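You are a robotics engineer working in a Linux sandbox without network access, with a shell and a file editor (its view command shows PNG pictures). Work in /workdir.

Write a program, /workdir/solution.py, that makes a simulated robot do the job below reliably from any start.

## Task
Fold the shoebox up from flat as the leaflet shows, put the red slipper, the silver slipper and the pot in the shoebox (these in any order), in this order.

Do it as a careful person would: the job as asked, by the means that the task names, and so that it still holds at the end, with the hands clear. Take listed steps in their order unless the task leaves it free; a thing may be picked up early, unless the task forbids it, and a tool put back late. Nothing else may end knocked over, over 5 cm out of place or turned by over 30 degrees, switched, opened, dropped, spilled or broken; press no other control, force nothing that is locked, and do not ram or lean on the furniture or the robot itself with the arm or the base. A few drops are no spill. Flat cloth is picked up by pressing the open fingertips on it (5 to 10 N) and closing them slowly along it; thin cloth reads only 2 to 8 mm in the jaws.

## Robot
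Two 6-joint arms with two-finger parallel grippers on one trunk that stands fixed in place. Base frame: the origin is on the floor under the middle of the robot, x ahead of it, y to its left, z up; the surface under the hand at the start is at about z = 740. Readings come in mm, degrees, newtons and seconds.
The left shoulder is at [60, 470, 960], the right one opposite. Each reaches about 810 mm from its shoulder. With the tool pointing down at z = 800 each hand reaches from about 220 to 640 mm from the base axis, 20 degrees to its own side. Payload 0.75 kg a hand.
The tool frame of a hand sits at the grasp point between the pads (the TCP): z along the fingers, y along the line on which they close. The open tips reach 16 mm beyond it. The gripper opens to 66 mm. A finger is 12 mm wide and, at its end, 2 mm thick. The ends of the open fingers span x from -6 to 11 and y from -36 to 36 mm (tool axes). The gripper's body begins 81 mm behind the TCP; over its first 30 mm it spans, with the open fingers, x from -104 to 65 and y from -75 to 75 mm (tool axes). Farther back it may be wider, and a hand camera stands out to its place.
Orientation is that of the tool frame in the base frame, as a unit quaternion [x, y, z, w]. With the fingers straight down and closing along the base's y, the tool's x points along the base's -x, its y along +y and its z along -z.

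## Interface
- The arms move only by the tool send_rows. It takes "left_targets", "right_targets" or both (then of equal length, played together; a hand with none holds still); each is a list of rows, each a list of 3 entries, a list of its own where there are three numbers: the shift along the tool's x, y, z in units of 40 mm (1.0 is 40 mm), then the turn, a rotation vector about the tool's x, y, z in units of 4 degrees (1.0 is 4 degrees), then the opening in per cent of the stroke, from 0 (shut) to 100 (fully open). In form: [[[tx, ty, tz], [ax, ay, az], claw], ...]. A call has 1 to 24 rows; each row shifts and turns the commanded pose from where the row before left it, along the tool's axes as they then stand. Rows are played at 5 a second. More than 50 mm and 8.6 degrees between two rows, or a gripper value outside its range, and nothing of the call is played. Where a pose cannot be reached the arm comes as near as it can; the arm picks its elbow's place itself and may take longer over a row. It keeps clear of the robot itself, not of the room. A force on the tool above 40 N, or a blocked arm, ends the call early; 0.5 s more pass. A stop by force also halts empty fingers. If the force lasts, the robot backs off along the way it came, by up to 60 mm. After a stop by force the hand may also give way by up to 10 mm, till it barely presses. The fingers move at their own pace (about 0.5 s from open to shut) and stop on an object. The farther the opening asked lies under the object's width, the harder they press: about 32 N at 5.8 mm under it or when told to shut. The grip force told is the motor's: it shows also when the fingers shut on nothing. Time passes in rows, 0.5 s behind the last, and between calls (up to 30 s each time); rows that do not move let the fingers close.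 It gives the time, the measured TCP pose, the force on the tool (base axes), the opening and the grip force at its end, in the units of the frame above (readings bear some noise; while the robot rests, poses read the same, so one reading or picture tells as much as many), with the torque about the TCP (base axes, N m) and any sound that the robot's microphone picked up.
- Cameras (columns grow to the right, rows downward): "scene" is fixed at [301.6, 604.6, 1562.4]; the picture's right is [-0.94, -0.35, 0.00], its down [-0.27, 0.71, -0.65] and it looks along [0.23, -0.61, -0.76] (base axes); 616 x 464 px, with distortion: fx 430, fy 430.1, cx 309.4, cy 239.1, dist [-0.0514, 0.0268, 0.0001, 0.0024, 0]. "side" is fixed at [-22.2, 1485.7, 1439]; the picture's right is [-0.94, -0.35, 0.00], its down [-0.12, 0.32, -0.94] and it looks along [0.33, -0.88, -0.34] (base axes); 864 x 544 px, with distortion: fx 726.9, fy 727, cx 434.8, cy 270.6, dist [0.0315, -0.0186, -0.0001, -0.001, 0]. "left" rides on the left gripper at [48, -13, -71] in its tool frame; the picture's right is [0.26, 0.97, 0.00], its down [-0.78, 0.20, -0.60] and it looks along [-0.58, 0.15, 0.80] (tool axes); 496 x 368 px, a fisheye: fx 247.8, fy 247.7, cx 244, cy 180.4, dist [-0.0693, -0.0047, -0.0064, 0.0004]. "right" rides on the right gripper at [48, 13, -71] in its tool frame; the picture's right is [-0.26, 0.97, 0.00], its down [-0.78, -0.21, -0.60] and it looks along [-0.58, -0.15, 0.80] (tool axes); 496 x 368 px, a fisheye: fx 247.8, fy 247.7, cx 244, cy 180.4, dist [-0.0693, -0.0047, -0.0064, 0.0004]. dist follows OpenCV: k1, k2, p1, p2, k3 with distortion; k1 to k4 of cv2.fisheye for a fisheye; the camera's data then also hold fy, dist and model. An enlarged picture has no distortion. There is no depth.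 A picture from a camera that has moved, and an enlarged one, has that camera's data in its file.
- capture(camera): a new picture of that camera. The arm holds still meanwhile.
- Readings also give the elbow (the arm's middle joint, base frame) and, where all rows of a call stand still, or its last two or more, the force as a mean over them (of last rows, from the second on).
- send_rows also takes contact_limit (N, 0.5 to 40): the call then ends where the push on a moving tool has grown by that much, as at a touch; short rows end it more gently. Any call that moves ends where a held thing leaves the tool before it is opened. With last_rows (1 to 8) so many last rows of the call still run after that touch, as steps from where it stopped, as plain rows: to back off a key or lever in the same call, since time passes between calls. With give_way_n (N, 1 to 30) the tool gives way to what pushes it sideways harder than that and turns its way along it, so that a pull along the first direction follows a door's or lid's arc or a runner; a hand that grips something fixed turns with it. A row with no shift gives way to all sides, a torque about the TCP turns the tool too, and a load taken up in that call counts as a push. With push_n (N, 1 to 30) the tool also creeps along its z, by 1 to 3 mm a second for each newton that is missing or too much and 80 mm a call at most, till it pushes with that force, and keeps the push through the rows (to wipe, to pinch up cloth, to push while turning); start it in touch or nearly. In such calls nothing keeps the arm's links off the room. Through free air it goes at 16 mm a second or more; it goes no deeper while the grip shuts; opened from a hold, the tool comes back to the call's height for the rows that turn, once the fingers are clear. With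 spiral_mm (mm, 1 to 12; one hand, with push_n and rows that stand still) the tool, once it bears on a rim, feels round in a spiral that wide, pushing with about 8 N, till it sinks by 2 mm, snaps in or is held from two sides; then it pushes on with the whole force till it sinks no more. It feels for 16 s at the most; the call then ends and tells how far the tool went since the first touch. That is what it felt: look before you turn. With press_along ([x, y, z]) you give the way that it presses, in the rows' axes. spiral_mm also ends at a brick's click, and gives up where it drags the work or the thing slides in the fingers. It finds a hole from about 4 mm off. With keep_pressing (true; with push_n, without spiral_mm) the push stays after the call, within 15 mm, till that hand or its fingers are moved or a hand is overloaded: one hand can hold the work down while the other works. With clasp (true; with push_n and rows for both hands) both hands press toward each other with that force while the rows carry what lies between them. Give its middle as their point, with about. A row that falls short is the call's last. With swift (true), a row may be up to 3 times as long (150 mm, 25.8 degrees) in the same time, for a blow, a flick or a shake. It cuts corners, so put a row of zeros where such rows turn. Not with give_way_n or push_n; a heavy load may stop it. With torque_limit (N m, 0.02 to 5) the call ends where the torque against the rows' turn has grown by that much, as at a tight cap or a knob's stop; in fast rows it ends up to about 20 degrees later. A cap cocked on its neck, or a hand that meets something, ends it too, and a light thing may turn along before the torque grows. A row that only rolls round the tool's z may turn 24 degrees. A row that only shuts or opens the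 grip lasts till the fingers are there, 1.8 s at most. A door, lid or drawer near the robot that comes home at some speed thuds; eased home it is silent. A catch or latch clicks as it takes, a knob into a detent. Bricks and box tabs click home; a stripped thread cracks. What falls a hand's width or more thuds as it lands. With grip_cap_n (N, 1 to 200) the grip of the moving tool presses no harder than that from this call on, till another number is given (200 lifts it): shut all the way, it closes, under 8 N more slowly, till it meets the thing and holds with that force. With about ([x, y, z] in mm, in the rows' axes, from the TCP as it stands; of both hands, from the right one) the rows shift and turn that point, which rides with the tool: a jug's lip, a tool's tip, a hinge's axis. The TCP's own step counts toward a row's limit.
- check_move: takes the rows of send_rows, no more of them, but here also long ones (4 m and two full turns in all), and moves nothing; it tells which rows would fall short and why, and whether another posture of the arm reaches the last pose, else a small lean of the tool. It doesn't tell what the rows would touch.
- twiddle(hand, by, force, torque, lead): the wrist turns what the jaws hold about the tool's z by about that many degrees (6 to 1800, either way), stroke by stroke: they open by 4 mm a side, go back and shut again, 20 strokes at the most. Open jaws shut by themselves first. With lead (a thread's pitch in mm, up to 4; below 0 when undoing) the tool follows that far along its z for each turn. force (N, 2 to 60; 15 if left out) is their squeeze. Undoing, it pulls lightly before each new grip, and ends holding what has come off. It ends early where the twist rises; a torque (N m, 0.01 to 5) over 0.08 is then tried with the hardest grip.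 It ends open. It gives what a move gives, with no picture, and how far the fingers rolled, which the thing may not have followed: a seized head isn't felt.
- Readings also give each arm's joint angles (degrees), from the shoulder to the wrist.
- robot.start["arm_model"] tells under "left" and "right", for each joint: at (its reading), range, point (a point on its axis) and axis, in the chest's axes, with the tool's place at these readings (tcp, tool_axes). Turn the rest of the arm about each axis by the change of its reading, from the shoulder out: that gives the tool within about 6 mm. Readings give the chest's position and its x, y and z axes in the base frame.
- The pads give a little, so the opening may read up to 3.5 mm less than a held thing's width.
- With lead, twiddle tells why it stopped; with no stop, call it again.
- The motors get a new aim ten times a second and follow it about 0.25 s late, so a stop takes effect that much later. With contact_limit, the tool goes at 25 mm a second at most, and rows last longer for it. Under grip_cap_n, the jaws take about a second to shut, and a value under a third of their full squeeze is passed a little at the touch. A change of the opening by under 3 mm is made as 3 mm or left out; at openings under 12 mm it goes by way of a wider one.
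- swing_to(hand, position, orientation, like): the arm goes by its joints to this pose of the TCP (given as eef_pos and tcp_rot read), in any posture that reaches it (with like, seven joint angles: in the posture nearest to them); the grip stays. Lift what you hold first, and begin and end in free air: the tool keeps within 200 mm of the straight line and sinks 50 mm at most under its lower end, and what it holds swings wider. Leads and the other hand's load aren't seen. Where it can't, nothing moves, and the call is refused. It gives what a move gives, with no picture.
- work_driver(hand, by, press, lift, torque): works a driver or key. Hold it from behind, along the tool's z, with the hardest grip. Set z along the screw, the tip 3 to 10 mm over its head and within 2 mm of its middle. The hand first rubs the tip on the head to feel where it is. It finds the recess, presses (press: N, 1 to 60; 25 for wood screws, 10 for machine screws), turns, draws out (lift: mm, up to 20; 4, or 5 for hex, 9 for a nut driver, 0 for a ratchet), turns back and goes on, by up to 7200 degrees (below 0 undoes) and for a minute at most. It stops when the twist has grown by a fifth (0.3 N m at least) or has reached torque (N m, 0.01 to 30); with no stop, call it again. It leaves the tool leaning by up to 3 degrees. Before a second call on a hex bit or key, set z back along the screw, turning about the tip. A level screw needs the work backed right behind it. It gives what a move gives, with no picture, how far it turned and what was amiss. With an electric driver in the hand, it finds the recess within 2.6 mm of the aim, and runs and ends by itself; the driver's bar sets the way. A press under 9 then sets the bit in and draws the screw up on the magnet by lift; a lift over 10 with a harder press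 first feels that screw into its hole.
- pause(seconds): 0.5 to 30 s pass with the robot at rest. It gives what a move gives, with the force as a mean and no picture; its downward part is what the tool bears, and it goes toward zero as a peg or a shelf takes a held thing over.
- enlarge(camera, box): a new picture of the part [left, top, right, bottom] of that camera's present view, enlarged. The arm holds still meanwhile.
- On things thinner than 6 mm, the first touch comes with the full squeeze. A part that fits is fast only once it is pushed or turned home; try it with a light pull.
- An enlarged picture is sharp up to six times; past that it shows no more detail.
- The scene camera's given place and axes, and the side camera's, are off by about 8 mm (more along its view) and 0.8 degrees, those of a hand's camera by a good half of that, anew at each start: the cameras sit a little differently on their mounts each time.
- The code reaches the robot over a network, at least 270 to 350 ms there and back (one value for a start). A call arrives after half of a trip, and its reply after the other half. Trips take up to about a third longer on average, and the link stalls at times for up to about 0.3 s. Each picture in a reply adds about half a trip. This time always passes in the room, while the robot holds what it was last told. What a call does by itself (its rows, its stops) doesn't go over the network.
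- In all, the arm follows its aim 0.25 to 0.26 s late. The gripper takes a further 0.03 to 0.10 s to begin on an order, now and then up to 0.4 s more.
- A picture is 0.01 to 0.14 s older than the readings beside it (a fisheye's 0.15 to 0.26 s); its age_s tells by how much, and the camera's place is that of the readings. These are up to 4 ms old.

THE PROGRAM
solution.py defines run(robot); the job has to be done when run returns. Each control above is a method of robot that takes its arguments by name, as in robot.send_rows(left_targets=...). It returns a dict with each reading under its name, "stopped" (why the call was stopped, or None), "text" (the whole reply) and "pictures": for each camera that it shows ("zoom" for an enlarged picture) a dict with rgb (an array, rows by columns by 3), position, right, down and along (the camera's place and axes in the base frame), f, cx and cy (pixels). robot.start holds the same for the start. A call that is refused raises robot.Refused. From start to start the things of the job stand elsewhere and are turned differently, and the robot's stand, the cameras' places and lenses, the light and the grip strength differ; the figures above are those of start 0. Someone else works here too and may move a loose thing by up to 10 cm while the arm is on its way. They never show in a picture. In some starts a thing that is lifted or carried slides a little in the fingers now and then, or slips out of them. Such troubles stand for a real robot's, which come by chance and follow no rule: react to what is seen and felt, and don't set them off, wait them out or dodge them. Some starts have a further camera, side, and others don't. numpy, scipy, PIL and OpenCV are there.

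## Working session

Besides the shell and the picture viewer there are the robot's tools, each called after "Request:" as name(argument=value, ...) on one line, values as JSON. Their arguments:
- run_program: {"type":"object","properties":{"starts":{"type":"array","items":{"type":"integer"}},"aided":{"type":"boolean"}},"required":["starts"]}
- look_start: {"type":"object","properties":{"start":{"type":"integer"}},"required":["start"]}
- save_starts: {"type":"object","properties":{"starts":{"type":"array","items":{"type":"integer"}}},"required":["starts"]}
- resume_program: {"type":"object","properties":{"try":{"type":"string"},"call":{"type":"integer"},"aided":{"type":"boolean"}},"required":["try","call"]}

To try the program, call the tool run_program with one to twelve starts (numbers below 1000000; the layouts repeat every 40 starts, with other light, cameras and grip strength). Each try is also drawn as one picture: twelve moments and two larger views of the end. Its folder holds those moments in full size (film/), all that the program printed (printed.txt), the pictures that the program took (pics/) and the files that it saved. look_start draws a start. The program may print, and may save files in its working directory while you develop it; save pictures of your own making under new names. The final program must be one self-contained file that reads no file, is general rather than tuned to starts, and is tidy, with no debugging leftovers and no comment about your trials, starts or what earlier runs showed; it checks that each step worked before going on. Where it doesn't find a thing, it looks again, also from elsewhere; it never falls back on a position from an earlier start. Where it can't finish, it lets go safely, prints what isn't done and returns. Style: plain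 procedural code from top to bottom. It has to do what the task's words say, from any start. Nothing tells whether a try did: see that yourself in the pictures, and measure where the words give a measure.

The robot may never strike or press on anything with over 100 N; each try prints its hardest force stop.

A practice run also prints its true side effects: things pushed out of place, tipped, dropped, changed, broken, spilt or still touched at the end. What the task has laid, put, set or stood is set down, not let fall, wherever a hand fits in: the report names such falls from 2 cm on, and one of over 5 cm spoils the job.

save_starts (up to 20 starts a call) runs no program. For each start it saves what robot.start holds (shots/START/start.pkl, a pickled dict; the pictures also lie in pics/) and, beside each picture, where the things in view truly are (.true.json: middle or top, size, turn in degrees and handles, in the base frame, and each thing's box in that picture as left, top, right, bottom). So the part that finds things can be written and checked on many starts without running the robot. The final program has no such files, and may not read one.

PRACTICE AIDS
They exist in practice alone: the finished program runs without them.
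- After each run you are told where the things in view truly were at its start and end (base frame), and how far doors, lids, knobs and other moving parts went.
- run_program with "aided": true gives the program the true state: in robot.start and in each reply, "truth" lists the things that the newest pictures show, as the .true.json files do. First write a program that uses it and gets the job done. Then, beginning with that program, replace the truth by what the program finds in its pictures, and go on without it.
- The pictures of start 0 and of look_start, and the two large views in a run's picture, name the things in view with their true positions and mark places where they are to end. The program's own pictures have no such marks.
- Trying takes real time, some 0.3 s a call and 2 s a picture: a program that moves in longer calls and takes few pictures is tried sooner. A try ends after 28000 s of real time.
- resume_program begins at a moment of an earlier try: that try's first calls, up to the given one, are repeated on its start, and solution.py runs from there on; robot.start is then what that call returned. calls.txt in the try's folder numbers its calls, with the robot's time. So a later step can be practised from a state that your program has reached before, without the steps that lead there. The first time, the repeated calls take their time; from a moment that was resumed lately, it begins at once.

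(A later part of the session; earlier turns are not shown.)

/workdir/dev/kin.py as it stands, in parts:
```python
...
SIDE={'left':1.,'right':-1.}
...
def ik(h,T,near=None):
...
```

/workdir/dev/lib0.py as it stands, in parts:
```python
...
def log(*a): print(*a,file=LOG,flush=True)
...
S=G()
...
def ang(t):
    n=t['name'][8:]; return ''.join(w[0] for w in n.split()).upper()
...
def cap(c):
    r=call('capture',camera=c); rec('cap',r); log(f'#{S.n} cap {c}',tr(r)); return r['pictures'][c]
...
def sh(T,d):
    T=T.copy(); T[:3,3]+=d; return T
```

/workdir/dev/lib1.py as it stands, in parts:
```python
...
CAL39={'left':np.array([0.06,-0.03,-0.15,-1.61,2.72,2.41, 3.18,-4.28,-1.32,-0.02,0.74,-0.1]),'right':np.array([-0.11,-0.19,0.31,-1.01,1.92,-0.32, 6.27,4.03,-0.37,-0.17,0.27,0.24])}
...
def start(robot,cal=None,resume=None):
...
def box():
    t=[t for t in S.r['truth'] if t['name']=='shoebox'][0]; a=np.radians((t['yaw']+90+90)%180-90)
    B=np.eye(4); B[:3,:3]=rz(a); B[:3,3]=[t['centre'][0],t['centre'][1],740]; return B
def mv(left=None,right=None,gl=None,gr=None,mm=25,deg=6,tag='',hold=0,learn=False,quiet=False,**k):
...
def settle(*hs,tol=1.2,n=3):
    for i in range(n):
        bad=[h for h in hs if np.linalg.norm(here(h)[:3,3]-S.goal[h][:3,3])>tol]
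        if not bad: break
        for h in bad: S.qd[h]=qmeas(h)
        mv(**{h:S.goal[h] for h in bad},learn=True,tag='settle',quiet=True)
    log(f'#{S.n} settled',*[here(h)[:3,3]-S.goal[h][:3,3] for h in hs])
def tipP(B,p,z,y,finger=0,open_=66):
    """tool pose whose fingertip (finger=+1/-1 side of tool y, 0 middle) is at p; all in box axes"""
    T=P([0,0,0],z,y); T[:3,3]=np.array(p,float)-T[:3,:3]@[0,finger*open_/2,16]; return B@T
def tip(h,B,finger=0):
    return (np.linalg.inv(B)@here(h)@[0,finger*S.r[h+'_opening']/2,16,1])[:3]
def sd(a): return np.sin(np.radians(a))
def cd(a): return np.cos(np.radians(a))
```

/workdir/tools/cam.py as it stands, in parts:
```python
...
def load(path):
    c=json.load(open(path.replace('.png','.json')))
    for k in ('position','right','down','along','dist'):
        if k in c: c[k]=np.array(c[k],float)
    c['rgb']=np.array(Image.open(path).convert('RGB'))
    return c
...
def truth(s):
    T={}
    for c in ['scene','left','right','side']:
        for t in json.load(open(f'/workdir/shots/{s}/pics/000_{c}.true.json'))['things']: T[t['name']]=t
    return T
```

```bash
cd /workdir; ls; ls runs; cat dev/lib0.py; cat dev/lib1.py
```

```text
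dev
pics
runs
shots
solution.py
start0
tools
view
003_start5
004_start39
005_start39
006_start19
006_start39
007_start39
008_start39
009_start39
010_start39
011_start39
import numpy as np, pickle, sys, os
from scipy.spatial.transform import Rotation as Rot
np.set_printoptions(precision=1,suppress=True,linewidth=200)
LOG=open('log.txt','w'); REC=[]
def log(*a): print(*a,file=LOG,flush=True)
class G: pass
S=G()
def pose(r,h):
    T=np.eye(4); T[:3,:3]=Rot.from_quat(r[h+'_tcp_rot']).as_matrix(); T[:3,3]=r[h+'_eef_pos']; return T
def init(robot,cmd=None):
    S.robot=robot; S.r=robot.start
    S.cmd={h:pose(robot.start,h) for h in ('left','right')}
    S.grip={h:100. for h in ('left','right')}
    S.n=0
    if cmd:
        st=pickle.load(open(cmd[0]+'/rec.pkl','rb')); e=[x for x in st if x['n']==cmd[1]][0]
        S.cmd={h:T.copy() for h,T in e['cmd'].items()}; S.grip=dict(e['grip']); S.n=cmd[1]; REC.extend(x for x in st if x['n']<=cmd[1]); S.r=[x for x in REC if 'time' in x['r']][-1]['r']
def call(name,**k):
    r=getattr(S.robot,name)(**k); S.n+=1
    if 'time' in r: S.r=r
    return r
def rec(name,r,tag=''):
    d={k:v for k,v in r.items() if k!='pictures'}
    REC.append(dict(n=S.n,name=name,tag=tag,r=d,cmd={h:T.copy() for h,T in S.cmd.items()},grip=dict(S.grip)))
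    pickle.dump(REC,open('rec.pkl','wb'))
def steps(A,B,mm,deg):
    d=B[:3,3]-A[:3,3]; w=Rot.from_matrix(B[:3,:3]@A[:3,:3].T).as_rotvec()
    n=max(1,int(np.ceil(max(np.linalg.norm(d)/mm,np.degrees(np.linalg.norm(w))/deg)-1e-6)))
    out=[]
    for i in range(1,n+1):
        T=np.eye(4); T[:3,3]=A[:3,3]+d*i/n; T[:3,:3]=Rot.from_rotvec(w*i/n).as_matrix()@A[:3,:3]; out.append(T)
    return out
def row(A,B,g):
    D=np.linalg.inv(A)@B
    return [list(map(float,D[:3,3]/40)),list(map(float,np.degrees(Rot.from_matrix(D[:3,:3]).as_rotvec())/4)),float(g)]
def ang(t):
    n=t['name'][8:]; return ''.join(w[0] for w in n.split()).upper()
def tr(r):
    T={ang(t):t['now'] for t in r.get('truth',[]) if 'now' in t}
    b=[t for t in r.get('truth',[]) if t['name']=='shoebox']
    s=' '.join(f"{k}={T[k]:.0f}" for k in ('FW','BW','LFE','LBE','RFE','RBE','LOW','LWT','LIW','ROW','RWT','RIW') if k in T and abs(T[k])>0.4)
    return (f"box{[int(x) for x in b[0]['centre']]} {b[0]['yaw']:.0f}/{b[0]['tilt']:.0f} " if b else '')+s
def status(r,hs,tag=''):
    s=f"#{S.n} {tag} t={r['time']:.0f}"
    for h in hs:
        M=pose(r,h); C=S.cmd[h]
        s+=f" {h[0].upper()}{M[:3,3]} c-m{C[:3,3]-M[:3,3]} a{np.degrees(Rot.from_matrix(C[:3,:3]@M[:3,:3].T).magnitude()):.1f} F{np.array(r.get(h+'_mean force',r[h+'_force']))} o{r[h+'_opening']:.0f}"
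    log(s,tr(r),'STOP '+str(r['stopped']) if r['stopped'] else '')
def go(left=None,right=None,gl=None,gr=None,mm=30,deg=7,tag='',hold=0,**k):
    paths={}
    for h,w,g in (('left',left,gl),('right',right,gr)):
        if w is None and g is None: continue
        if g is not None: S.grip[h]=g
        if w is None: w=S.cmd[h]
        if isinstance(w,np.ndarray) and w.ndim==2: w=[w]
        p=[];A=S.cmd[h]
        for B in w: p+=steps(A,B,mm,deg); A=B
        paths[h]=p
    n=max(map(len,paths.values()))+hold
    for h in paths: paths[h]+=[paths[h][-1]]*(n-len(paths[h]))
    for i in range(0,n,24):
        a={}
        for h,p in paths.items():
            rows=[]
            for B in p[i:i+24]: rows.append(row(S.cmd[h],B,S.grip[h])); S.cmd[h]=B
            a[h+'_targets']=rows
        r=call('send_rows',**a,**k); status(r,paths,tag)
        if r['stopped'] or k.get('push_n'):
            log('   ',r['text'].split('time:')[0].strip()[:400])
            for h in paths: S.cmd[h]=pose(r,h)
        rec('rows',r,tag)
        if r['stopped']: break
    return r
def cap(c):
    r=call('capture',camera=c); rec('cap',r); log(f'#{S.n} cap {c}',tr(r)); return r['pictures'][c]
def zoom(c,box):
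    r=call('enlarge',camera=c,box=[int(b) for b in box]); rec('zoom',r); log(f'#{S.n} zoom {c}',tr(r)); return r['pictures']['zoom']
def zoom_at(c,P,w):
    sys.path.insert(0,'/workdir/tools'); from cam import proj
    pic=S.pics[c]; uv=proj(pic,np.array([P],float))[0]; d=np.linalg.norm(np.array(P)-pic['position']); s=w/2*pic['f']/d
    H,W=pic['rgb'].shape[:2]
    return zoom(c,[max(0,uv[0]-s),max(0,uv[1]-s*H/W),min(W,uv[0]+s),min(H,uv[1]+s*H/W)])
def P(p,z=(0,0,-1),y=(0,1,0)):
    z=np.array(z,float); z/=np.linalg.norm(z); y=np.array(y,float); y=y-z*(y@z); y/=np.linalg.norm(y)
    T=np.eye(4); T[:3,0]=np.cross(y,z); T[:3,1]=y; T[:3,2]=z; T[:3,3]=p; return T
def sh(T,d):
    T=T.copy(); T[:3,3]+=d; return T
from lib0 import *
from kin import *
from vis0 import delta
import sys; sys.path.insert(0,'/workdir/tools')
CAL39={'left':np.array([0.06,-0.03,-0.15,-1.61,2.72,2.41, 3.18,-4.28,-1.32,-0.02,0.74,-0.1]),'right':np.array([-0.11,-0.19,0.31,-1.01,1.92,-0.32, 6.27,4.03,-0.37,-0.17,0.27,0.24])}
CAL39['left'][4]+=0.45; CAL39['left'][3]+=0.05
HS=('left','right')
def ftrue(h,q):
    x=S.cal[h]; C=np.eye(4); C[:3,3]=[400,0,740]
    return C@delta(np.r_[x[6:9],np.radians(x[9:12])])@np.linalg.inv(C)@fk(h,q+np.radians(x[:6]))
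def itrue(h,T,near):
    x=S.cal[h]; C=np.eye(4); C[:3,3]=[400,0,740]
    return ik(h,np.linalg.inv(C@delta(np.r_[x[6:9],np.radians(x[9:12])])@np.linalg.inv(C))@T,near+np.radians(x[:6]))-np.radians(x[:6])
def qmeas(h): return ik(h,pose(S.r,h),six(S.r[h+'_joint angles']))*.5+six(S.r[h+'_joint angles'])*.5
def here(h): return ftrue(h,qmeas(h))
def lag(h,q,z):
    T,S_,E,W=fk(h,q,True); k=(np.hypot(*(W-S_)[:2])-310)/250
    hi=np.array([.13,1.0-.6*k,.5,.15,.05,.2]); lo=np.array([-.13,-.8-1.45*k,-.5,-.15,-.5,-.2])
    hi=np.radians(hi)+S.corr[h][1]; lo=np.radians(lo)+S.corr[h][0]
    return lo+(hi-lo)*(z+1)/2
def save():
    REC[-1]['st']=pickle.dumps({k:getattr(S,k) for k in ('cal','corr','z','qd','goal','cmd','grip')}); pickle.dump(REC,open('rec.pkl','wb'))
def start(robot,cal=None,resume=None):
    init(robot,resume)
    if resume:
        e=[x for x in REC if 'st' in x][-1]
        for k,v in pickle.loads(e['st']).items(): setattr(S,k,v)
        from cam import load
        S.pics=pickle.load(open(resume[0]+'/pics.pkl','rb'))
    else:
        S.pics=robot.start['pictures']
        S.cal=cal or {h:np.zeros(12) for h in HS}; S.corr={h:np.zeros((2,6)) for h in HS}; S.z={h:np.zeros(6) for h in HS}; S.qd={}; S.goal={}
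        for h in HS:
            T=P([300,380*SIDE[h],1000]); r=call('swing_to',hand=h,position=list(T[:3,3]),orientation=[0,1,0,0]); S.cmd[h]=T; rec('swing',r)
            S.qd[h]=qmeas(h); S.goal[h]=here(h)
        save()
    pickle.dump(S.pics,open('pics.pkl','wb'))
def box():
    t=[t for t in S.r['truth'] if t['name']=='shoebox'][0]; a=np.radians((t['yaw']+90+90)%180-90)
    B=np.eye(4); B[:3,:3]=rz(a); B[:3,3]=[t['centre'][0],t['centre'][1],740]; return B
def mv(left=None,right=None,gl=None,gr=None,mm=25,deg=6,tag='',hold=0,learn=False,quiet=False,**k):
    paths={}
    for h,w,g in (('left',left,gl),('right',right,gr)):
        if w is None and g is None: continue
        if g is not None: S.grip[h]=g
        if w is None: w=S.goal[h]
        if isinstance(w,np.ndarray) and w.ndim==2: w=[w]
        p=[];A=S.goal[h]
        for B in w: p+=steps(A,B,mm,deg); A=B
        paths[h]=p; S.goal[h]=A
    n=max(map(len,paths.values()))+hold
    cmds={}
    for h,p in paths.items():
        p+=[p[-1]]*(n-len(p)); cmds[h]=[]
        for T in p:
            if reach(h,T)>612: log('FAR',h,reach(h,T))
            q=itrue(h,T,S.qd[h]); S.z[h]=np.clip(S.z[h]+(q-S.qd[h])/np.radians(.06),-1,1); S.qd[h]=q
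            cmds[h].append(fk(h,q+lag(h,q,S.z[h])))
    out={h:[] for h in cmds}; last=dict(S.cmd)
    for i in range(n):
        m=max(len(steps(last[h],cmds[h][i],45,8)) for h in cmds)
        for h in cmds:
            A,B=last[h],cmds[h][i]; d=B[:3,3]-A[:3,3]; w=Rot.from_matrix(B[:3,:3]@A[:3,:3].T).as_rotvec()
            for j in range(1,m+1):
                T=np.eye(4); T[:3,3]=A[:3,3]+d*j/m; T[:3,:3]=Rot.from_rotvec(w*j/m).as_matrix()@A[:3,:3]; out[h].append(T)
            last[h]=B
    n=len(next(iter(out.values())))
    for i in range(0,n,24):
        a={}
        for h,p in out.items():
            rows=[]
            for B in p[i:i+24]: rows.append(row(S.cmd[h],B,S.grip[h])); S.cmd[h]=B
            a[h+'_targets']=rows
        r=call('send_rows',**a,**k); rec('rows',r,tag)
        far=[l for l in r['text'].split('\n') if 'out of reach' in l]
        if far: log(far)
        if r['stopped'] or far:
            for h in out: S.cmd[h]=pose(r,h); S.qd[h]=qmeas(h); S.goal[h]=here(h)
            break
    s=f"#{S.n} {tag}"
    for h in out:
        M=here(h); e=M[:3,3]-S.goal[h][:3,3]
        s+=f" {h[0].upper()}err{e} F{np.array(r.get(h+'_mean force',r[h+'_force'])).round(0)} o{r[h+'_opening']:.0f}"
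        if learn:
            d=S.qd[h]-qmeas(h)
            for j in range(6):
                if abs(S.z[h][j])>.99: S.corr[h][int(S.z[h][j]>0),j]+=.6*np.clip(d[j],-.01,.01)
    if not quiet or r['stopped']: log(s,tr(r),'STOP '+str(r['stopped']) if r['stopped'] else '')
    save(); return r
def settle(*hs,tol=1.2,n=3):
    for i in range(n):
        bad=[h for h in hs if np.linalg.norm(here(h)[:3,3]-S.goal[h][:3,3])>tol]
        if not bad: break
        for h in bad: S.qd[h]=qmeas(h)
        mv(**{h:S.goal[h] for h in bad},learn=True,tag='settle',quiet=True)
    log(f'#{S.n} settled',*[here(h)[:3,3]-S.goal[h][:3,3] for h in hs])
def tipP(B,p,z,y,finger=0,open_=66):
    """tool pose whose fingertip (finger=+1/-1 side of tool y, 0 middle) is at p; all in box axes"""
    T=P([0,0,0],z,y); T[:3,3]=np.array(p,float)-T[:3,:3]@[0,finger*open_/2,16]; return B@T
def tip(h,B,finger=0):
    return (np.linalg.inv(B)@here(h)@[0,finger*S.r[h+'_opening']/2,16,1])[:3]
def sd(a): return np.sin(np.radians(a))
def cd(a): return np.cos(np.radians(a))
```

```bash
cd /workdir; cat solution.py; cat dev/kin.py; cat dev/vis0.py; cat tools/last.sh; cat tools/mont.py; cat tools/cam.py
```

```text
import sys,time; sys.path.insert(0,'/workdir/dev')
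from lib1 import *
def run(robot):
    start(robot,CAL39)
    for cap_,top,b,dep in ((6,12,-1.3,-4),(8,20,-1.8,-5),(6,48,-1.3,-5)):
        B=box(); log('=== cap',cap_)
        L=lambda t,h,o=66,v=160:tipP(B,[0,v,h],[0,sd(t),-cd(t)],[0,1,0],-1,o)
        mv(left=L(b,50),gl=100,learn=True,quiet=True); mv(left=L(b,10),learn=True,quiet=True); settle('left')
        mv(left=L(b,dep+2),mm=3,tag='touch'); log('      ',tip('left',B,1),tip('left',B,-1))
        mv(gl=0,grip_cap_n=cap_,hold=6,tag='close'); log('      ',tip('left',B,1),tip('left',B,-1),S.r['left_finger_force'])
        o=S.r['left_opening']; v=160+(66-o)/2
        for t in range(4,top+1,8 if top<30 else 11):
            mv(left=L(t,dep,o,v),deg=2,tag=f't{t}'); log('      ',tip('left',B,1),tip('left',B,-1))
        cap('left')
        mv(left=L(t,3,o,v),quiet=True); mv(left=L(t,30,o,v),gl=100,tag='up')
import numpy as np
from scipy.spatial.transform import Rotation as Rot
SIDE={'left':1.,'right':-1.}
UP,BEND,FORE,HAND=305.85,np.radians(11.23),300.,199.8
def rx(a): c,s=np.cos(a),np.sin(a); return np.array([[1,0,0],[0,c,-s],[0,s,c]])
def ry(a): c,s=np.cos(a),np.sin(a); return np.array([[c,0,s],[0,1,0],[-s,0,c]])
def rz(a): c,s=np.cos(a),np.sin(a); return np.array([[c,-s,0],[s,c,0],[0,0,1]])
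def six(q): return np.radians(np.delete(np.array(q,float),2))
def fk(h,q,parts=False):
    s=SIDE[h]; S=np.array([60,470*s,960.])
    A=rz(-s*q[0]); E=S+A@ry(q[1]+BEND)@[0,0,UP]
    B=A@ry(q[1]+q[2]); W=E+B@[0,0,FORE]
    R=B@rz(-s*q[3])@ry(q[4])@rz(-s*q[5])
    T=np.eye(4); T[:3,:3]=R; T[:3,3]=W+R[:,2]*HAND
    return (T,S,E,W) if parts else T
def ik(h,T,near=None):
    s=SIDE[h]; W=T[:3,3]-T[:3,2]*HAND-[60,470*s,960.]
    q0=-s*np.arctan2(W[1],W[0]); r=np.hypot(W[0],W[1]); d=np.hypot(r,W[2])
    c=(d*d-UP*UP-FORE*FORE)/(2*UP*FORE); e=np.arccos(np.clip(c,-1,1))
    q1=np.arctan2(r,W[2])-np.arctan2(FORE*np.sin(e),UP+FORE*np.cos(e))-BEND; q2=e+BEND
    M=(rz(-s*q0)@ry(q1+q2)).T@T[:3,:3]
    q4=np.arccos(np.clip(M[2,2],-1,1)); q3=-s*np.arctan2(M[1,2],M[0,2]); q5=-s*np.arctan2(M[2,1],-M[2,0])
    w=lambda a:(a+np.pi)%(2*np.pi)-np.pi
    a=np.array([q0,q1,q2,q3,q4,q5]); b=np.array([q0,q1,q2,w(q3+np.pi),-q4,w(q5+np.pi)])
    if near is not None and np.abs(b-near).sum()<np.abs(a-near).sum(): return b
    return a
def reach(h,T):
    s=SIDE[h]; return np.linalg.norm(T[:3,3]-T[:3,2]*HAND-[60,470*s,960.])
def jac(h,q,p=(0,0,0)):
    T=fk(h,q); J=np.zeros((6,6)); a=T@np.r_[p,1]
    for j in range(6):
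        U=fk(h,q+np.eye(6)[j]*1e-5); J[:3,j]=((U@np.r_[p,1])-a)[:3]/1e-5/1000; J[3:,j]=Rot.from_matrix(U[:3,:3]@T[:3,:3].T).as_rotvec()/1e-5
    return J
import numpy as np, cv2, sys
sys.path.insert(0,'/workdir/tools')
from cam import proj
from scipy.spatial.transform import Rotation as Rot
from scipy.ndimage import map_coordinates
Q=[(133.2,0),(133.2,103.4),(131.7,104.5),(128.5,152),(116,174.3),(82,174.3),(78.3,170.5),(78.3,163),(74.5,163),(71,223),(0,223)]
def outline():
    q=np.array(Q,float); h=np.r_[q,(q*[-1,1])[::-1][1:]]; return np.r_[h,(h*[1,-1])[::-1][1:]]
def samples(step=4):
    o=outline(); Pp=[];N=[]
    for a,b in zip(o[:-1],o[1:]):
        L=np.linalg.norm(b-a)
        if L<9: continue
        n=int(L/step); t=(b-a)/L
        for s in np.linspace(2.5,L-2.5,n):
            p=a+t*s
            if abs(p[1])>222 and 24<abs(p[0])<57: continue
            Pp.append([*p,0.9]); N.append([t[1],-t[0],0])
    return np.array(Pp),np.array(N)
SP,SN=samples()
def pink(rgb):
    f=rgb.astype(np.float32)+8
    return cv2.GaussianBlur(np.log(f[...,2]/f[...,1]),(0,0),.7), cv2.GaussianBlur(f.mean(2),(0,0),.7)
def camT(c):
    T=np.eye(4); T[:3,:3]=Rot.from_matrix(np.array([c['right'],c['down'],c['along']]).T).as_matrix(); T[:3,3]=c['position']; return T
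def withT(c,T):
    d=dict(c); d['right'],d['down'],d['along'],d['position']=T[:3,0],T[:3,1],T[:3,2],T[:3,3]; return d
def delta(x):
    T=np.eye(4); T[:3,:3]=Rot.from_rotvec(x[3:]).as_matrix(); T[:3,3]=x[:3]; return T
def fit(c,B,radii=(28,20,12,8,5,3,3),prior=(30,.1)):
    pk,br=pink(c['rgb']); T0=camT(c); x=np.zeros(6); H,W=pk.shape
    Pw=SP@B[:3,:3].T+B[:3,3]; Nw=SN@B[:3,:3].T; Tw=np.cross([0,0,1],Nw)
    f=lambda x,P=Pw:proj(withT(c,T0@delta(x)),P)
    dark=0.35*np.percentile(br,80)
    for R in radii:
        uv=f(x); t=f(x,Pw+Tw)-uv; n=np.c_[t[:,1],-t[:,0]]; n/=np.linalg.norm(n,axis=1)[:,None]+1e-9; n*=np.sign(((f(x,Pw+Nw)-uv)*n).sum(1))[:,None]
        s=np.arange(-R-3,R+3.01,.5); X=uv[:,None]+n[:,None]*s[None,:,None]
        a=map_coordinates(pk,[X[...,1],X[...,0]],order=1,cval=np.nan); b=map_coordinates(br,[X[...,1],X[...,0]],order=1,cval=0)
        g=(a[:,:-6]-a[:,6:]); g[(b[:,:-6]<dark)|(b[:,6:]<dark)|np.isnan(g)]=0
        k=g.argmax(1); m=g.max(1); ok=(m>max(.06,.4*np.percentile(m,85)))&(k>0)&(k<g.shape[1]-1)
        i=np.arange(len(k)); kk=np.clip(k,1,g.shape[1]-2); den=g[i,kk-1]-2*g[i,kk]+g[i,kk+1]
        d=s[3:-3][kk]+.5*np.where(den<0,(g[i,kk-1]-g[i,kk+1])/(2*den-1e-9),0)
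        tgt=uv+n*d[:,None]
        for it in range(4):
            u0=f(x); r=((u0-tgt)*n).sum(1)[ok]
            J=np.stack([((f(x+np.eye(6)[j]*e)-u0)*n).sum(1)[ok]/e for j,e in enumerate([.1]*3+[1e-3]*3)],1)
            w=1/(1+(r/max(.6,R/4))**2); L=np.diag([1/prior[0]**2]*3+[1/prior[1]**2]*3)*max(1,R/2)**2
            x-=np.linalg.solve(J.T@(J*w[:,None])+L,J.T@(w*r)+L@x)
    cov=np.linalg.inv(J.T@(J*w[:,None])+L)
    return T0@delta(x),int((np.abs(r)<1).sum()),float(np.sqrt(np.mean(r[np.abs(r)<2]**2))) if len(r) else 9,cov
def draw(c,T,B,s=2):
    im=cv2.resize(c['rgb'],None,fx=s,fy=s,interpolation=cv2.INTER_CUBIC)
    for TT,col in ((camT(c),(0,0,255)),(T,(0,255,0))):
        for u in proj(withT(c,TT),SP@B[:3,:3].T+B[:3,3]): cv2.circle(im,(int((u[0]+.5)*s),int((u[1]+.5)*s)),1,col,-1)
    return im
def boxT(x,y,a):
    B=np.eye(4); B[:3,:3]=Rot.from_euler('z',a,degrees=True).as_matrix(); B[:3,3]=[x,y,740.9]; return B
#!/bin/bash
cd /workdir; d=$(ls -d runs/* | tail -1); echo $d; tail -n ${1:-200} $d/log.txt | awk '/^      /{gsub(/ +/," "); printf "%s",$0; next} {gsub(/ +/," "); printf "\n%s",$0}' | grep -v '^$'
import sys, numpy as np
from PIL import Image, ImageDraw
def mont(files, out, cols=4, w=None, labels=None):
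    ims=[Image.open(f).convert('RGB') if isinstance(f,str) else Image.fromarray(f) for f in files]
    if w: ims=[i.resize((w,int(i.height*w/i.width)),Image.LANCZOS) for i in ims]
    W=max(i.width for i in ims);H=max(i.height for i in ims)
    rows=(len(ims)+cols-1)//cols
    M=Image.new('RGB',(W*cols,H*rows))
    for k,i in enumerate(ims):
        M.paste(i,((k%cols)*W,(k//cols)*H))
        d=ImageDraw.Draw(M); t=labels[k] if labels else (files[k][-28:] if isinstance(files[k],str) else str(k))
        d.rectangle([(k%cols)*W,(k//cols)*H,(k%cols)*W+6*len(t)+4,(k//cols)*H+12],fill=(0,0,0))
        d.text(((k%cols)*W+2,(k//cols)*H),t,fill=(255,255,0))
    M.save(out)
if __name__=='__main__':
    mont(sys.argv[4:],sys.argv[1],int(sys.argv[2]),int(sys.argv[3]) or None)
import numpy as np, cv2, json, pickle
from PIL import Image
def load(path):
    c=json.load(open(path.replace('.png','.json')))
    for k in ('position','right','down','along','dist'):
        if k in c: c[k]=np.array(c[k],float)
    c['rgb']=np.array(Image.open(path).convert('RGB'))
    return c
def proj(c,P):
    P=np.asarray(P,float); d=P-c['position']
    x,y,z=d@c['right'],d@c['down'],d@c['along']
    m=c.get('model'); fy=c.get('fy',c['f'])
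    if m=='fisheye':
        r=np.hypot(x,y)+1e-9; t=np.arctan2(r,z); k=c['dist']; t2=t*t
        s=t*(1+t2*(k[0]+t2*(k[1]+t2*(k[2]+t2*k[3]))))/r
        a,b=x*s,y*s; bad=t>1.35
    else:
        a,b=x/z,y/z; bad=(z<=0)
        if m=='radial':
            k1,k2,p1,p2,k3=c['dist']; r2=a*a+b*b; g=1+r2*(k1+r2*(k2+r2*k3)); bad|=r2>1.5
            a,b=a*g+2*p1*a*b+p2*(r2+2*a*a), b*g+p1*(r2+2*b*b)+2*p2*a*b
    o=np.stack([c['f']*a+c['cx'],fy*b+c['cy']],-1); o[bad]=-1e4
    return o
def top(c,x0=50,x1=900,y0=-600,y1=500,z=741,s=2.):
    X,Y=np.meshgrid(np.arange(x1,x0,-s),np.arange(y1,y0,-s),indexing='ij')
    uv=proj(c,np.stack([X,Y,np.full_like(X,z)],-1)).astype(np.float32)
    return cv2.remap(c['rgb'],uv[...,0],uv[...,1],cv2.INTER_LINEAR)
def truth(s):
    T={}
    for c in ['scene','left','right','side']:
        for t in json.load(open(f'/workdir/shots/{s}/pics/000_{c}.true.json'))['things']: T[t['name']]=t
    return T
```

View /workdir/start0/pics/000_scene.png

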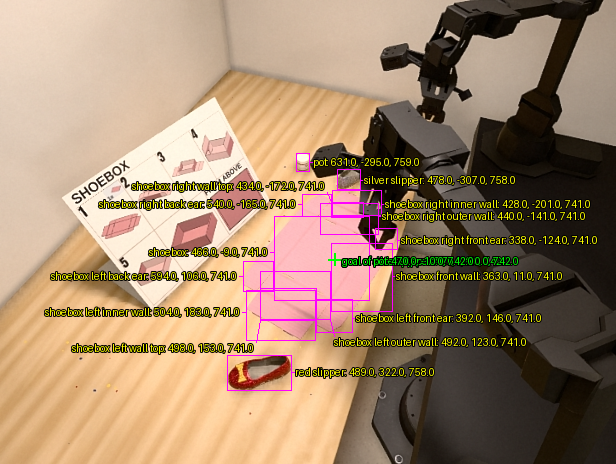

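```bash
cd /workdir; ls view; ls runs/003_start5/pics | head -30; ls runs/011_start39; cat runs/011_start39/log.txt | tail -30; python3 -c "
import sys; sys.path.insert(0,'tools')
from cam import truth
import json
for k,t in truth(39).items(): print(json.dumps(t)[:400])
"
```

```text
m.png
pnp.pkl
000_left.json
000_left.png
000_right.json
000_right.png
000_scene.json
000_scene.png
000_side.json
000_side.png
001_zoom.json
001_zoom.png
002_zoom.json
002_zoom.png
003_zoom.json
003_zoom.png
004_zoom.json
004_zoom.png
005_zoom.json
005_zoom.png
006_zoom.json
006_zoom.png
007_zoom.json
007_zoom.png
008_zoom.json
008_zoom.png
009_zoom.json
009_zoom.png
calls.txt
film
film.png
log.txt
pics
pics.pkl
printed.txt
rec.pkl
solution.py
       [  0.2 225.9  -0.8] [  0.5 160.1   1.4]
#19 close Lerr[0.8 4.2 3.9] F[-6.  8. 21.] o57 box[414, -18, 741] -92/0  
       [  0.1 226.   -0.9] [  1.  168.6   0.6] 6.7
#20 t4 Lerr[3.1 0.2 5.4] F[-10.  10.  12.] o55 box[413, -21, 741] -92/0 LIW=5 
       [  3.2 220.7   4.1] [  3.3 165.5   0.6]
#21 t12 Lerr[ 3.4 -0.1  5.7] F[-8. 10. 12.] o55 box[413, -21, 741] -92/0 LWT=4 LIW=10 
       [  3.4 219.2  12.2] [  3.4 165.5   1. ]
#22 t20 Lerr[ 3.9 -0.1  6.2] F[-6.  8. 10.] o55 box[413, -21, 741] -92/0 LWT=7 LIW=14 
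       [  4.1 217.1  20.1] [  4.1 165.3   1.8]
#23 cap left box[413, -21, 741] -92/0 LWT=7 LIW=14
#25 up Lerr[-0.1 -1.4  0.8] F[ 2. -1. -4.] o66 box[413, -20, 741] -92/0  
=== cap 6
#30 settled [-0.2  0.1  0.5]
#31 touch Lerr[-0.  -0.6  3.6] F[-10.   8.  13.] o66 box[413, -21, 741] -92/0  
       [  0.1 225.3  -0.9] [ -0.2 159.4   0.6]
#32 close Lerr[ 3.4 -1.8  3.8] F[-7.  8. 12.] o55 box[412, -24, 741] -93/0 LIW=0 
       [  3.5 218.9  -0.7] [  3.5 163.6   0.8] 6.1
#33 t4 Lerr[ 3.4 -1.5  5.6] F[-8.  9. 12.] o55 box[412, -24, 741] -93/0 LWT=0 LIW=5 
       [  3.5 218.8   4.2] [  3.5 164.    0.8]
#34 t15 Lerr[ 3.8 -2.1  6.2] F[-7.  9. 12.] o55 box[412, -24, 741] -93/0 LWT=5 LIW=12 
       [  4.1 216.5  15.2] [  4.  163.3   1.5]
#35 t26 Lerr[ 4.3 -1.8  6.8] F[-5.  8. 10.] o54 box[412, -24, 741] -93/0 LWT=9 LIW=18 
       [  4.5 213.   25.4] [  4.5 163.9   2.2]
#36 t37 Lerr[ 4.3 -1.6  7.3] F[-6. 10. 10.] o53 box[412, -25, 741] -93/0 LWT=9 LIW=29 
       [  4.5 207.   34.4] [  4.8 164.7   3.3]
#37 t48 Lerr[ 4.5 -2.1  7.6] F[-6. 11. 10.] o53 box[412, -25, 741] -93/0 LWT=9 LIW=40 
       [  4.6 199.6  42.2] [  5.  163.8   3.7]
#38 cap left box[412, -25, 741] -93/0 LWT=9 LIW=41
#39  Lerr[0. 0. 0.] F[ 6. -7. -1.] o37 box[411, -24, 741] -93/0 LIW=16 STOP stopped in row 1 (left hand): the held thing left the tool; the commanded pose is now the measured one
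#40 up Lerr[ 2.5 -3.  12.3] F[ 2. -3. -4.] o66 box[411, -24, 741] -93/0 LIW=16 
{"name": "shoebox", "centre": [411.0, -17.0, 741.0], "size": [211.0, 152.0, 2.0], "yaw": -91.0, "tilt": 0, "foot_top_z": [740.0, 742.0], "box": [264, 319, 460, 427]}
{"name": "red slipper", "centre": [403.0, 336.0, 758.0], "size": [54.0, 127.0, 36.0], "yaw": -56.0, "tilt": 0, "foot_top_z": [740.0, 777.0], "box": [560, 456, 620, 547]}
{"name": "shoebox inside", "top": [415.0, -17.0, 742.0], "size": [172.0, 126.0], "yaw": -91.0}
{"name": "silver slipper", "centre": [327.0, -298.0, 758.0], "size": [54.0, 127.0, 36.0], "yaw": 14.0, "tilt": 0, "foot_top_z": [740.0, 777.0], "box": [269, 257, 334, 293]}
{"name": "pot", "centre": [534.0, -286.0, 759.0], "size": [37.0, 37.0, 39.0], "yaw": -86.0, "tilt": 0, "foot_top_z": [740.0, 779.0], "box": [160, 291, 191, 327]}
{"name": "shoebox left front ear", "centre": [311.0, 123.0, 741.0], "handles": [[316.0, 152.0, 741.0]], "moves": "turns", "axis": [1.0, -0.02, 0.0], "pivot": [309.0, 89.0, 741.0], "now": 0.0, "shut_open": [90.0, 0.0], "box": [461, 365, 525, 403]}
{"name": "shoebox right front ear", "centre": [305.0, -152.0, 741.0], "handles": [[308.0, -182.0, 741.0]], "moves": "turns", "axis": [-1.0, 0.02, 0.0], "pivot": [304.0, -118.0, 741.0], "now": 0.0, "shut_open": [90.0, 0.0], "box": [339, 297, 394, 320]}
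{"name": "shoebox right outer wall", "centre": [408.0, -152.0, 741.0], "moves": "turns", "axis": [-1.0, 0.02, 0.0], "pivot": [409.0, -123.0, 741.0], "now": 0.0, "shut_open": [90.0, 0.0], "box": [244, 306, 362, 353]}
{"name": "shoebox right wall top", "centre": [407.0, -182.0, 741.0], "moves": "turns", "axis": [-1.0, 0.02, 0.0], "pivot": [407.0, -180.0, 741.0], "now": 0.0, "shut_open": [90.0, 0.0], "box": [245, 305, 338, 336]}
{"name": "shoebox front wall", "centre": [307.0, -15.0, 741.0], "moves": "turns", "axis": [0.02, 1.0, 0.0], "pivot": [335.0, -15.0, 741.0], "now": 0.0, "shut_open": [90.0, 0.0], "box": [364, 309, 493, 379]}
{"name": "shoebox right inner wall", "centre": [407.0, -213.0, 741.0], "handles": [[406.0, -233.0, 741.0]], "moves": "turns", "axis": [-1.0, 0.02, 0.0], "pivot": [407.0, -185.0, 741.0], "now": 0.0, "shut_open": [90.0, 0.0], "box": [229, 294, 337, 335]}
{"name": "shoebox left outer wall", "centre": [414.0, 117.0, 741.0], "moves": "turns", "axis": [1.0, -0.02, 0.0], "pivot": [414.0, 89.0, 741.0], "now": 0.0, "shut_open": [90.0, 0.0], "box": [354, 380, 493, 452]}
{"name": "shoebox left wall top", "centre": [415.0, 148.0, 741.0], "moves": "turns", "axis": [1.0, -0.02, 0.0], "pivot": [415.0, 146.0, 741.0], "now": 0.0, "shut_open": [90.0, 0.0], "box": [387, 400, 493, 452]}
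{"name": "shoebox left inner wall", "centre": [416.0, 178.0, 741.0], "handles": [[416.0, 199.0, 741.0]], "moves": "turns", "axis": [1.0, -0.02, 0.0], "pivot": [415.0, 150.0, 741.0], "now": 0.0, "shut_open": [90.0, 0.0], "box": [389, 402, 527, 478]}
{"name": "shoebox right back ear", "centre": [511.0, -157.0, 741.0], "handles": [[506.0, -187.0, 741.0]], "moves": "turns", "axis": [-1.0, 0.02, 0.0], "pivot": [514.0, -123.0, 741.0], "now": 0.0, "shut_open": [90.0, 0.0], "box": [211, 334, 264, 366]}
{"name": "shoebox left back ear", "centre": [517.0, 118.0, 741.0], "handles": [[514.0, 148.0, 741.0]], "moves": "turns", "axis": [1.0, -0.02, 0.0], "pivot": [519.0, 84.0, 741.0], "now": 0.0, "shut_open": [90.0, 0.0], "box": [309, 425, 388, 473]}
```

```bash
cd /workdir; python3 -c "
import pickle
s=pickle.load(open('shots/39/start.pkl','rb'))
for h in ('left','right'):
    m=s['arm_model'][h]
    for k,v in m.items():
        print(h,k,str(v)[:900])
"
cat > solution.py <<'E'
import sys,time; sys.path.insert(0,'/workdir/dev')
from lib1 import *
def now(n): return [t for t in S.r['truth'] if 'now' in t and ang(t)==n][0]['now']
def g(h,x): return {'gl' if h=='left' else 'gr':x}
def wall(h,su,v,name):
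    s=SIDE[h]; y=np.array([s,0,0]); f=-su*s
    def L(B,t,u,z,o): return tipP(B,[su*u,v,z],[su*sd(t),0,-cd(t)],y,f,o)
    def rep(): log('      ',tip(h,box(),f),tip(h,box(),-f),S.r[h+'_finger_force'])
    for cyc in range(4):
        B=box(); a=now(name); log('=== cycle',cyc,name,a)
        o=66 if a<10 else min(66,57*cd(a)+14)
        mv(**{h:L(B,-1.3,72,75,o)},**g(h,o/.66),learn=True,quiet=True,grip_cap_n=6); mv(**{h:L(B,-1.3,72,10,o)},learn=True,quiet=True); settle(h)
        mv(**{h:L(B,-1.3,72,-2,o)},mm=3,tag='touch'); rep()
        mv(**g(h,0),hold=8,tag='close'); rep()
        o2=S.r[h+'_opening']; u=72+(o-o2)/2
        top=54 if o2>20 else 32
        for t in (top/3,top*2/3,top):
            r=mv(**{h:L(B,t,u,-4,o2)},deg=3,tag=f't{t:.0f}'); rep()
        if cyc==0: cap('scene')
        mv(**{h:L(B,top,u-1,0,o2+8 if o2<58 else 66)},**g(h,min(100,(o2+8)/.66)),hold=2,tag='open'); rep()
        mv(**{h:[L(B,top,u-1,6,66),L(B,0,u-1,8,66)]} if o2>20 else {h:[L(B,10,u,8,30)]},**g(h,100 if o2>20 else 60),tag='back')
        mv(**{h:sh(S.goal[h],[0,0,70])},tag='up')
        if o2<20: break
def run(robot):
    start(robot,CAL39)
    B=box(); mv(right=tipP(B,[0,-85,150],[0,0,-1],[-1,0,0]),mm=40,deg=8)
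    wall('right',1,-85,'BW')
    cap('right')
    wall('right',-1,-85,'FW')
    cap('right'); cap('scene')
E
python3 - <<'E'
import sys; sys.path.insert(0,'/workdir/dev')
from kin import *
def P(p,z=(0,0,-1),y=(0,1,0)):
    z=np.array(z,float); z/=np.linalg.norm(z); y=np.array(y,float); y=y-z*(y@z); y/=np.linalg.norm(y)
    T=np.eye(4); T[:3,0]=np.cross(y,z); T[:3,1]=y; T[:3,2]=z; T[:3,3]=p; return T
for y in ([1,0,0],[-1,0,0]):
    T=P([480,-100,760],y=y); print(y,T[:3,0],np.degrees(ik('right',T)).round())
E
```

```text
left at [60.53, 17.19, 0.0, 65.57, 0.0, 98.1, 60.42]
left range [[-175.0, 175.0], [-104.0, 70.0], [0.0, 0.0], [2.0, 178.0], [-175.0, 175.0], [-105.0, 126.0], [-175.0, 175.0]]
left point [[60.0, 470.0, -48.0], [60.0, 470.0, 0.0], [60.0, 470.0, 0.0], [131.6, 343.3, 269.0], [229.2, 170.5, 294.2], [278.0, 84.2, 306.8], [277.2, 85.5, 202.1]]
left axis [[0.0, 0.0, -1.0], [0.8706, 0.4919, 0.0], [0.0, 0.0, 0.0], [0.8706, 0.4919, 0.0], [-0.488, 0.8637, -0.126], [0.8706, 0.4919, 0.0], [0.0074, -0.013, 0.9999]]
left slides [False, False, False, False, False, False, False]
left tcp [276.6, 86.8, 107.1]
left tool_axes [[-1.0, 0.0012, 0.0066], [0.0013, 0.9999, 0.013], [-0.0066, 0.013, -0.9999]]
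right at [50.51, 9.4, 0.0, 75.17, 0.01, 96.05, 50.4]
right range [[-175.0, 175.0], [-104.0, 70.0], [0.0, 0.0], [2.0, 178.0], [-175.0, 175.0], [-105.0, 126.0], [-175.0, 175.0]]
right point [[60.0, -470.0, -48.1], [60.0, -470.0, 0.0], [60.0, -470.0, 0.0], [128.5, -386.8, 286.2], [255.2, -233.2, 305.2], [318.5, -156.4, 314.6], [317.8, -157.2, 209.9]]
right axis [[0.0, 0.0, 1.0], [-0.7717, 0.636, 0.0], [0.0, 0.0, 0.0], [-0.7717, 0.636, 0.0], [0.6331, 0.7682, 0.0946], [-0.7717, 0.636, 0.0001], [-0.007, -0.0083, -0.9999]]
right slides [False, False, False, False, False, False, False]
right tcp [317.2, -158.0, 114.9]
right tool_axes [[-1.0, -0.0011, 0.0062], [-0.0012, 1.0, -0.0083], [-0.0062, -0.0083, -0.9999]]
[1, 0, 0] [-0.  1.  0.] [ 41.  57.  56.   0.  67. 131.]
[-1, 0, 0] [-0. -1. -0.] [ 41.  57.  56.   0.  67. -49.]
```

Request:
run_program(starts=[39], aided=true)

```text
start 39: the program ran to its end; ended at 216 s after 106 calls; force stops 4, the hardest at 47 N; side effects: none; picture: runs/012_start39/film.png
truly, at the start (base frame, mm): shoebox middle [411.0, -17.0, 741.0], turned -91.0 degrees; red slipper middle [403.0, 336.0, 758.0], turned -56.0 degrees; shoebox inside top [415.0, -17.0, 742.0], turned -91.0 degrees; silver slipper middle [327.0, -298.0, 758.0], turned 14.0 degrees; pot middle [534.0, -286.0, 759.0], turned -86.0 degrees; shoebox left front ear middle [311.0, 123.0, 741.0], turned to 0.0 degrees (shut 90.0, open 0.0); shoebox right front ear middle [305.0, -152.0, 741.0], turned to 0.0 degrees (shut 90.0, open 0.0); shoebox right outer wall middle [408.0, -152.0, 741.0], turned to 0.0 degrees (shut 90.0, open 0.0); shoebox right wall top middle [407.0, -182.0, 741.0], turned to 0.0 degrees (shut 90.0, open 0.0); shoebox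 front wall middle [307.0, -15.0, 741.0], turned to 0.0 degrees (shut 90.0, open 0.0); shoebox right inner wall middle [407.0, -213.0, 741.0], turned to 0.0 degrees (shut 90.0, open 0.0); shoebox left outer wall middle [414.0, 117.0, 741.0], turned to 0.0 degrees (shut 90.0, open 0.0); shoebox left wall top middle [415.0, 148.0, 741.0], turned to 0.0 degrees (shut 90.0, open 0.0); shoebox left inner wall middle [416.0, 178.0, 741.0], turned to 0.0 degrees (shut 90.0, open 0.0); shoebox right back ear middle [511.0, -157.0, 741.0], turned to 0.0 degrees (shut 90.0, open 0.0); shoebox left back ear middle [517.0, 118.0, 741.0], turned to 0.0 degrees (shut 90.0, open 0.0)
truly, at the end (base frame, mm): shoebox middle [418.0, -5.0, 741.0], turned -97.0 degrees; red slipper middle [403.0, 336.0, 758.0], turned -56.0 degrees; shoebox inside top [422.0, -5.0, 742.0], turned -97.0 degrees; silver slipper middle [327.0, -298.0, 758.0], turned 14.0 degrees; pot middle [534.0, -286.0, 759.0], turned -86.0 degrees; shoebox right front ear middle [300.0, -130.0, 741.0], turned to 0.1 degrees (shut 90.0, open 0.0); shoebox front wall middle [314.0, 7.0, 741.0], turned to 0.2 degrees (shut 90.0, open 0.0); shoebox right outer wall middle [403.0, -138.0, 741.0], turned to 0.0 degrees (shut 90.0, open 0.0); shoebox right wall top middle [399.0, -169.0, 741.0], turned to -0.0 degrees (shut 90.0, open 0.0); shoebox right inner wall middle [395.0, -199.0, 741.0], turned to -0.0 degrees (shut 90.0, open 0.0); shoebox right back ear middle [505.0, -154.0, 741.0], turned to 0.1 degrees (shut 90.0, open 0.0); shoebox back wall middle [522.0, -17.0, 741.0], turned to 0.2 degrees (shut 90.0, open 0.0); shoebox left front ear middle [332.0, 144.0, 741.0], turned to 0.2 degrees (shut 90.0, open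 0.0); shoebox left outer wall middle [434.0, 129.0, 741.0], turned to -0.0 degrees (shut 90.0, open 0.0); shoebox left wall top middle [437.0, 159.0, 741.0], turned to 0.0 degrees (shut 90.0, open 0.0); shoebox left inner wall middle [441.0, 189.0, 741.0], turned to 0.0 degrees (shut 90.0, open 0.0)
truly, parts that move: shoebox left front ear turns from 90 (shut) to 0 (open) degrees: 0 at the start, 0 to 0.2 on the way, 0.2 at the end; shoebox right front ear turns from 90 (shut) to 0 (open) degrees: 0 at the start, 0 to 0.1 on the way, 0.1 at the end; shoebox right outer wall turns from 90 (shut) to 0 (open) degrees: 0 at the start, 0 to 0.1 on the way, 0 at the end; shoebox right wall top turns from 90 (shut) to 0 (open) degrees: 0 at the start, 0 to 0 on the way, -0 at the end; shoebox front wall turns from 90 (shut) to 0 (open) degrees: 0 at the start, 0 to 1.1 on the way, 0.2 at the end; shoebox right inner wall turns from 90 (shut) to 0 (open) degrees: 0 at the start, 0 to 0 on the way, -0 at the end; shoebox left outer wall turns from 90 (shut) to 0 (open) degrees: 0 at the start, 0 to 0.2 on the way, -0 at the end; shoebox left wall top turns from 90 (shut) to 0 (open) degrees: 0 at the start, 0 to 0 on the way, 0 at the end
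```

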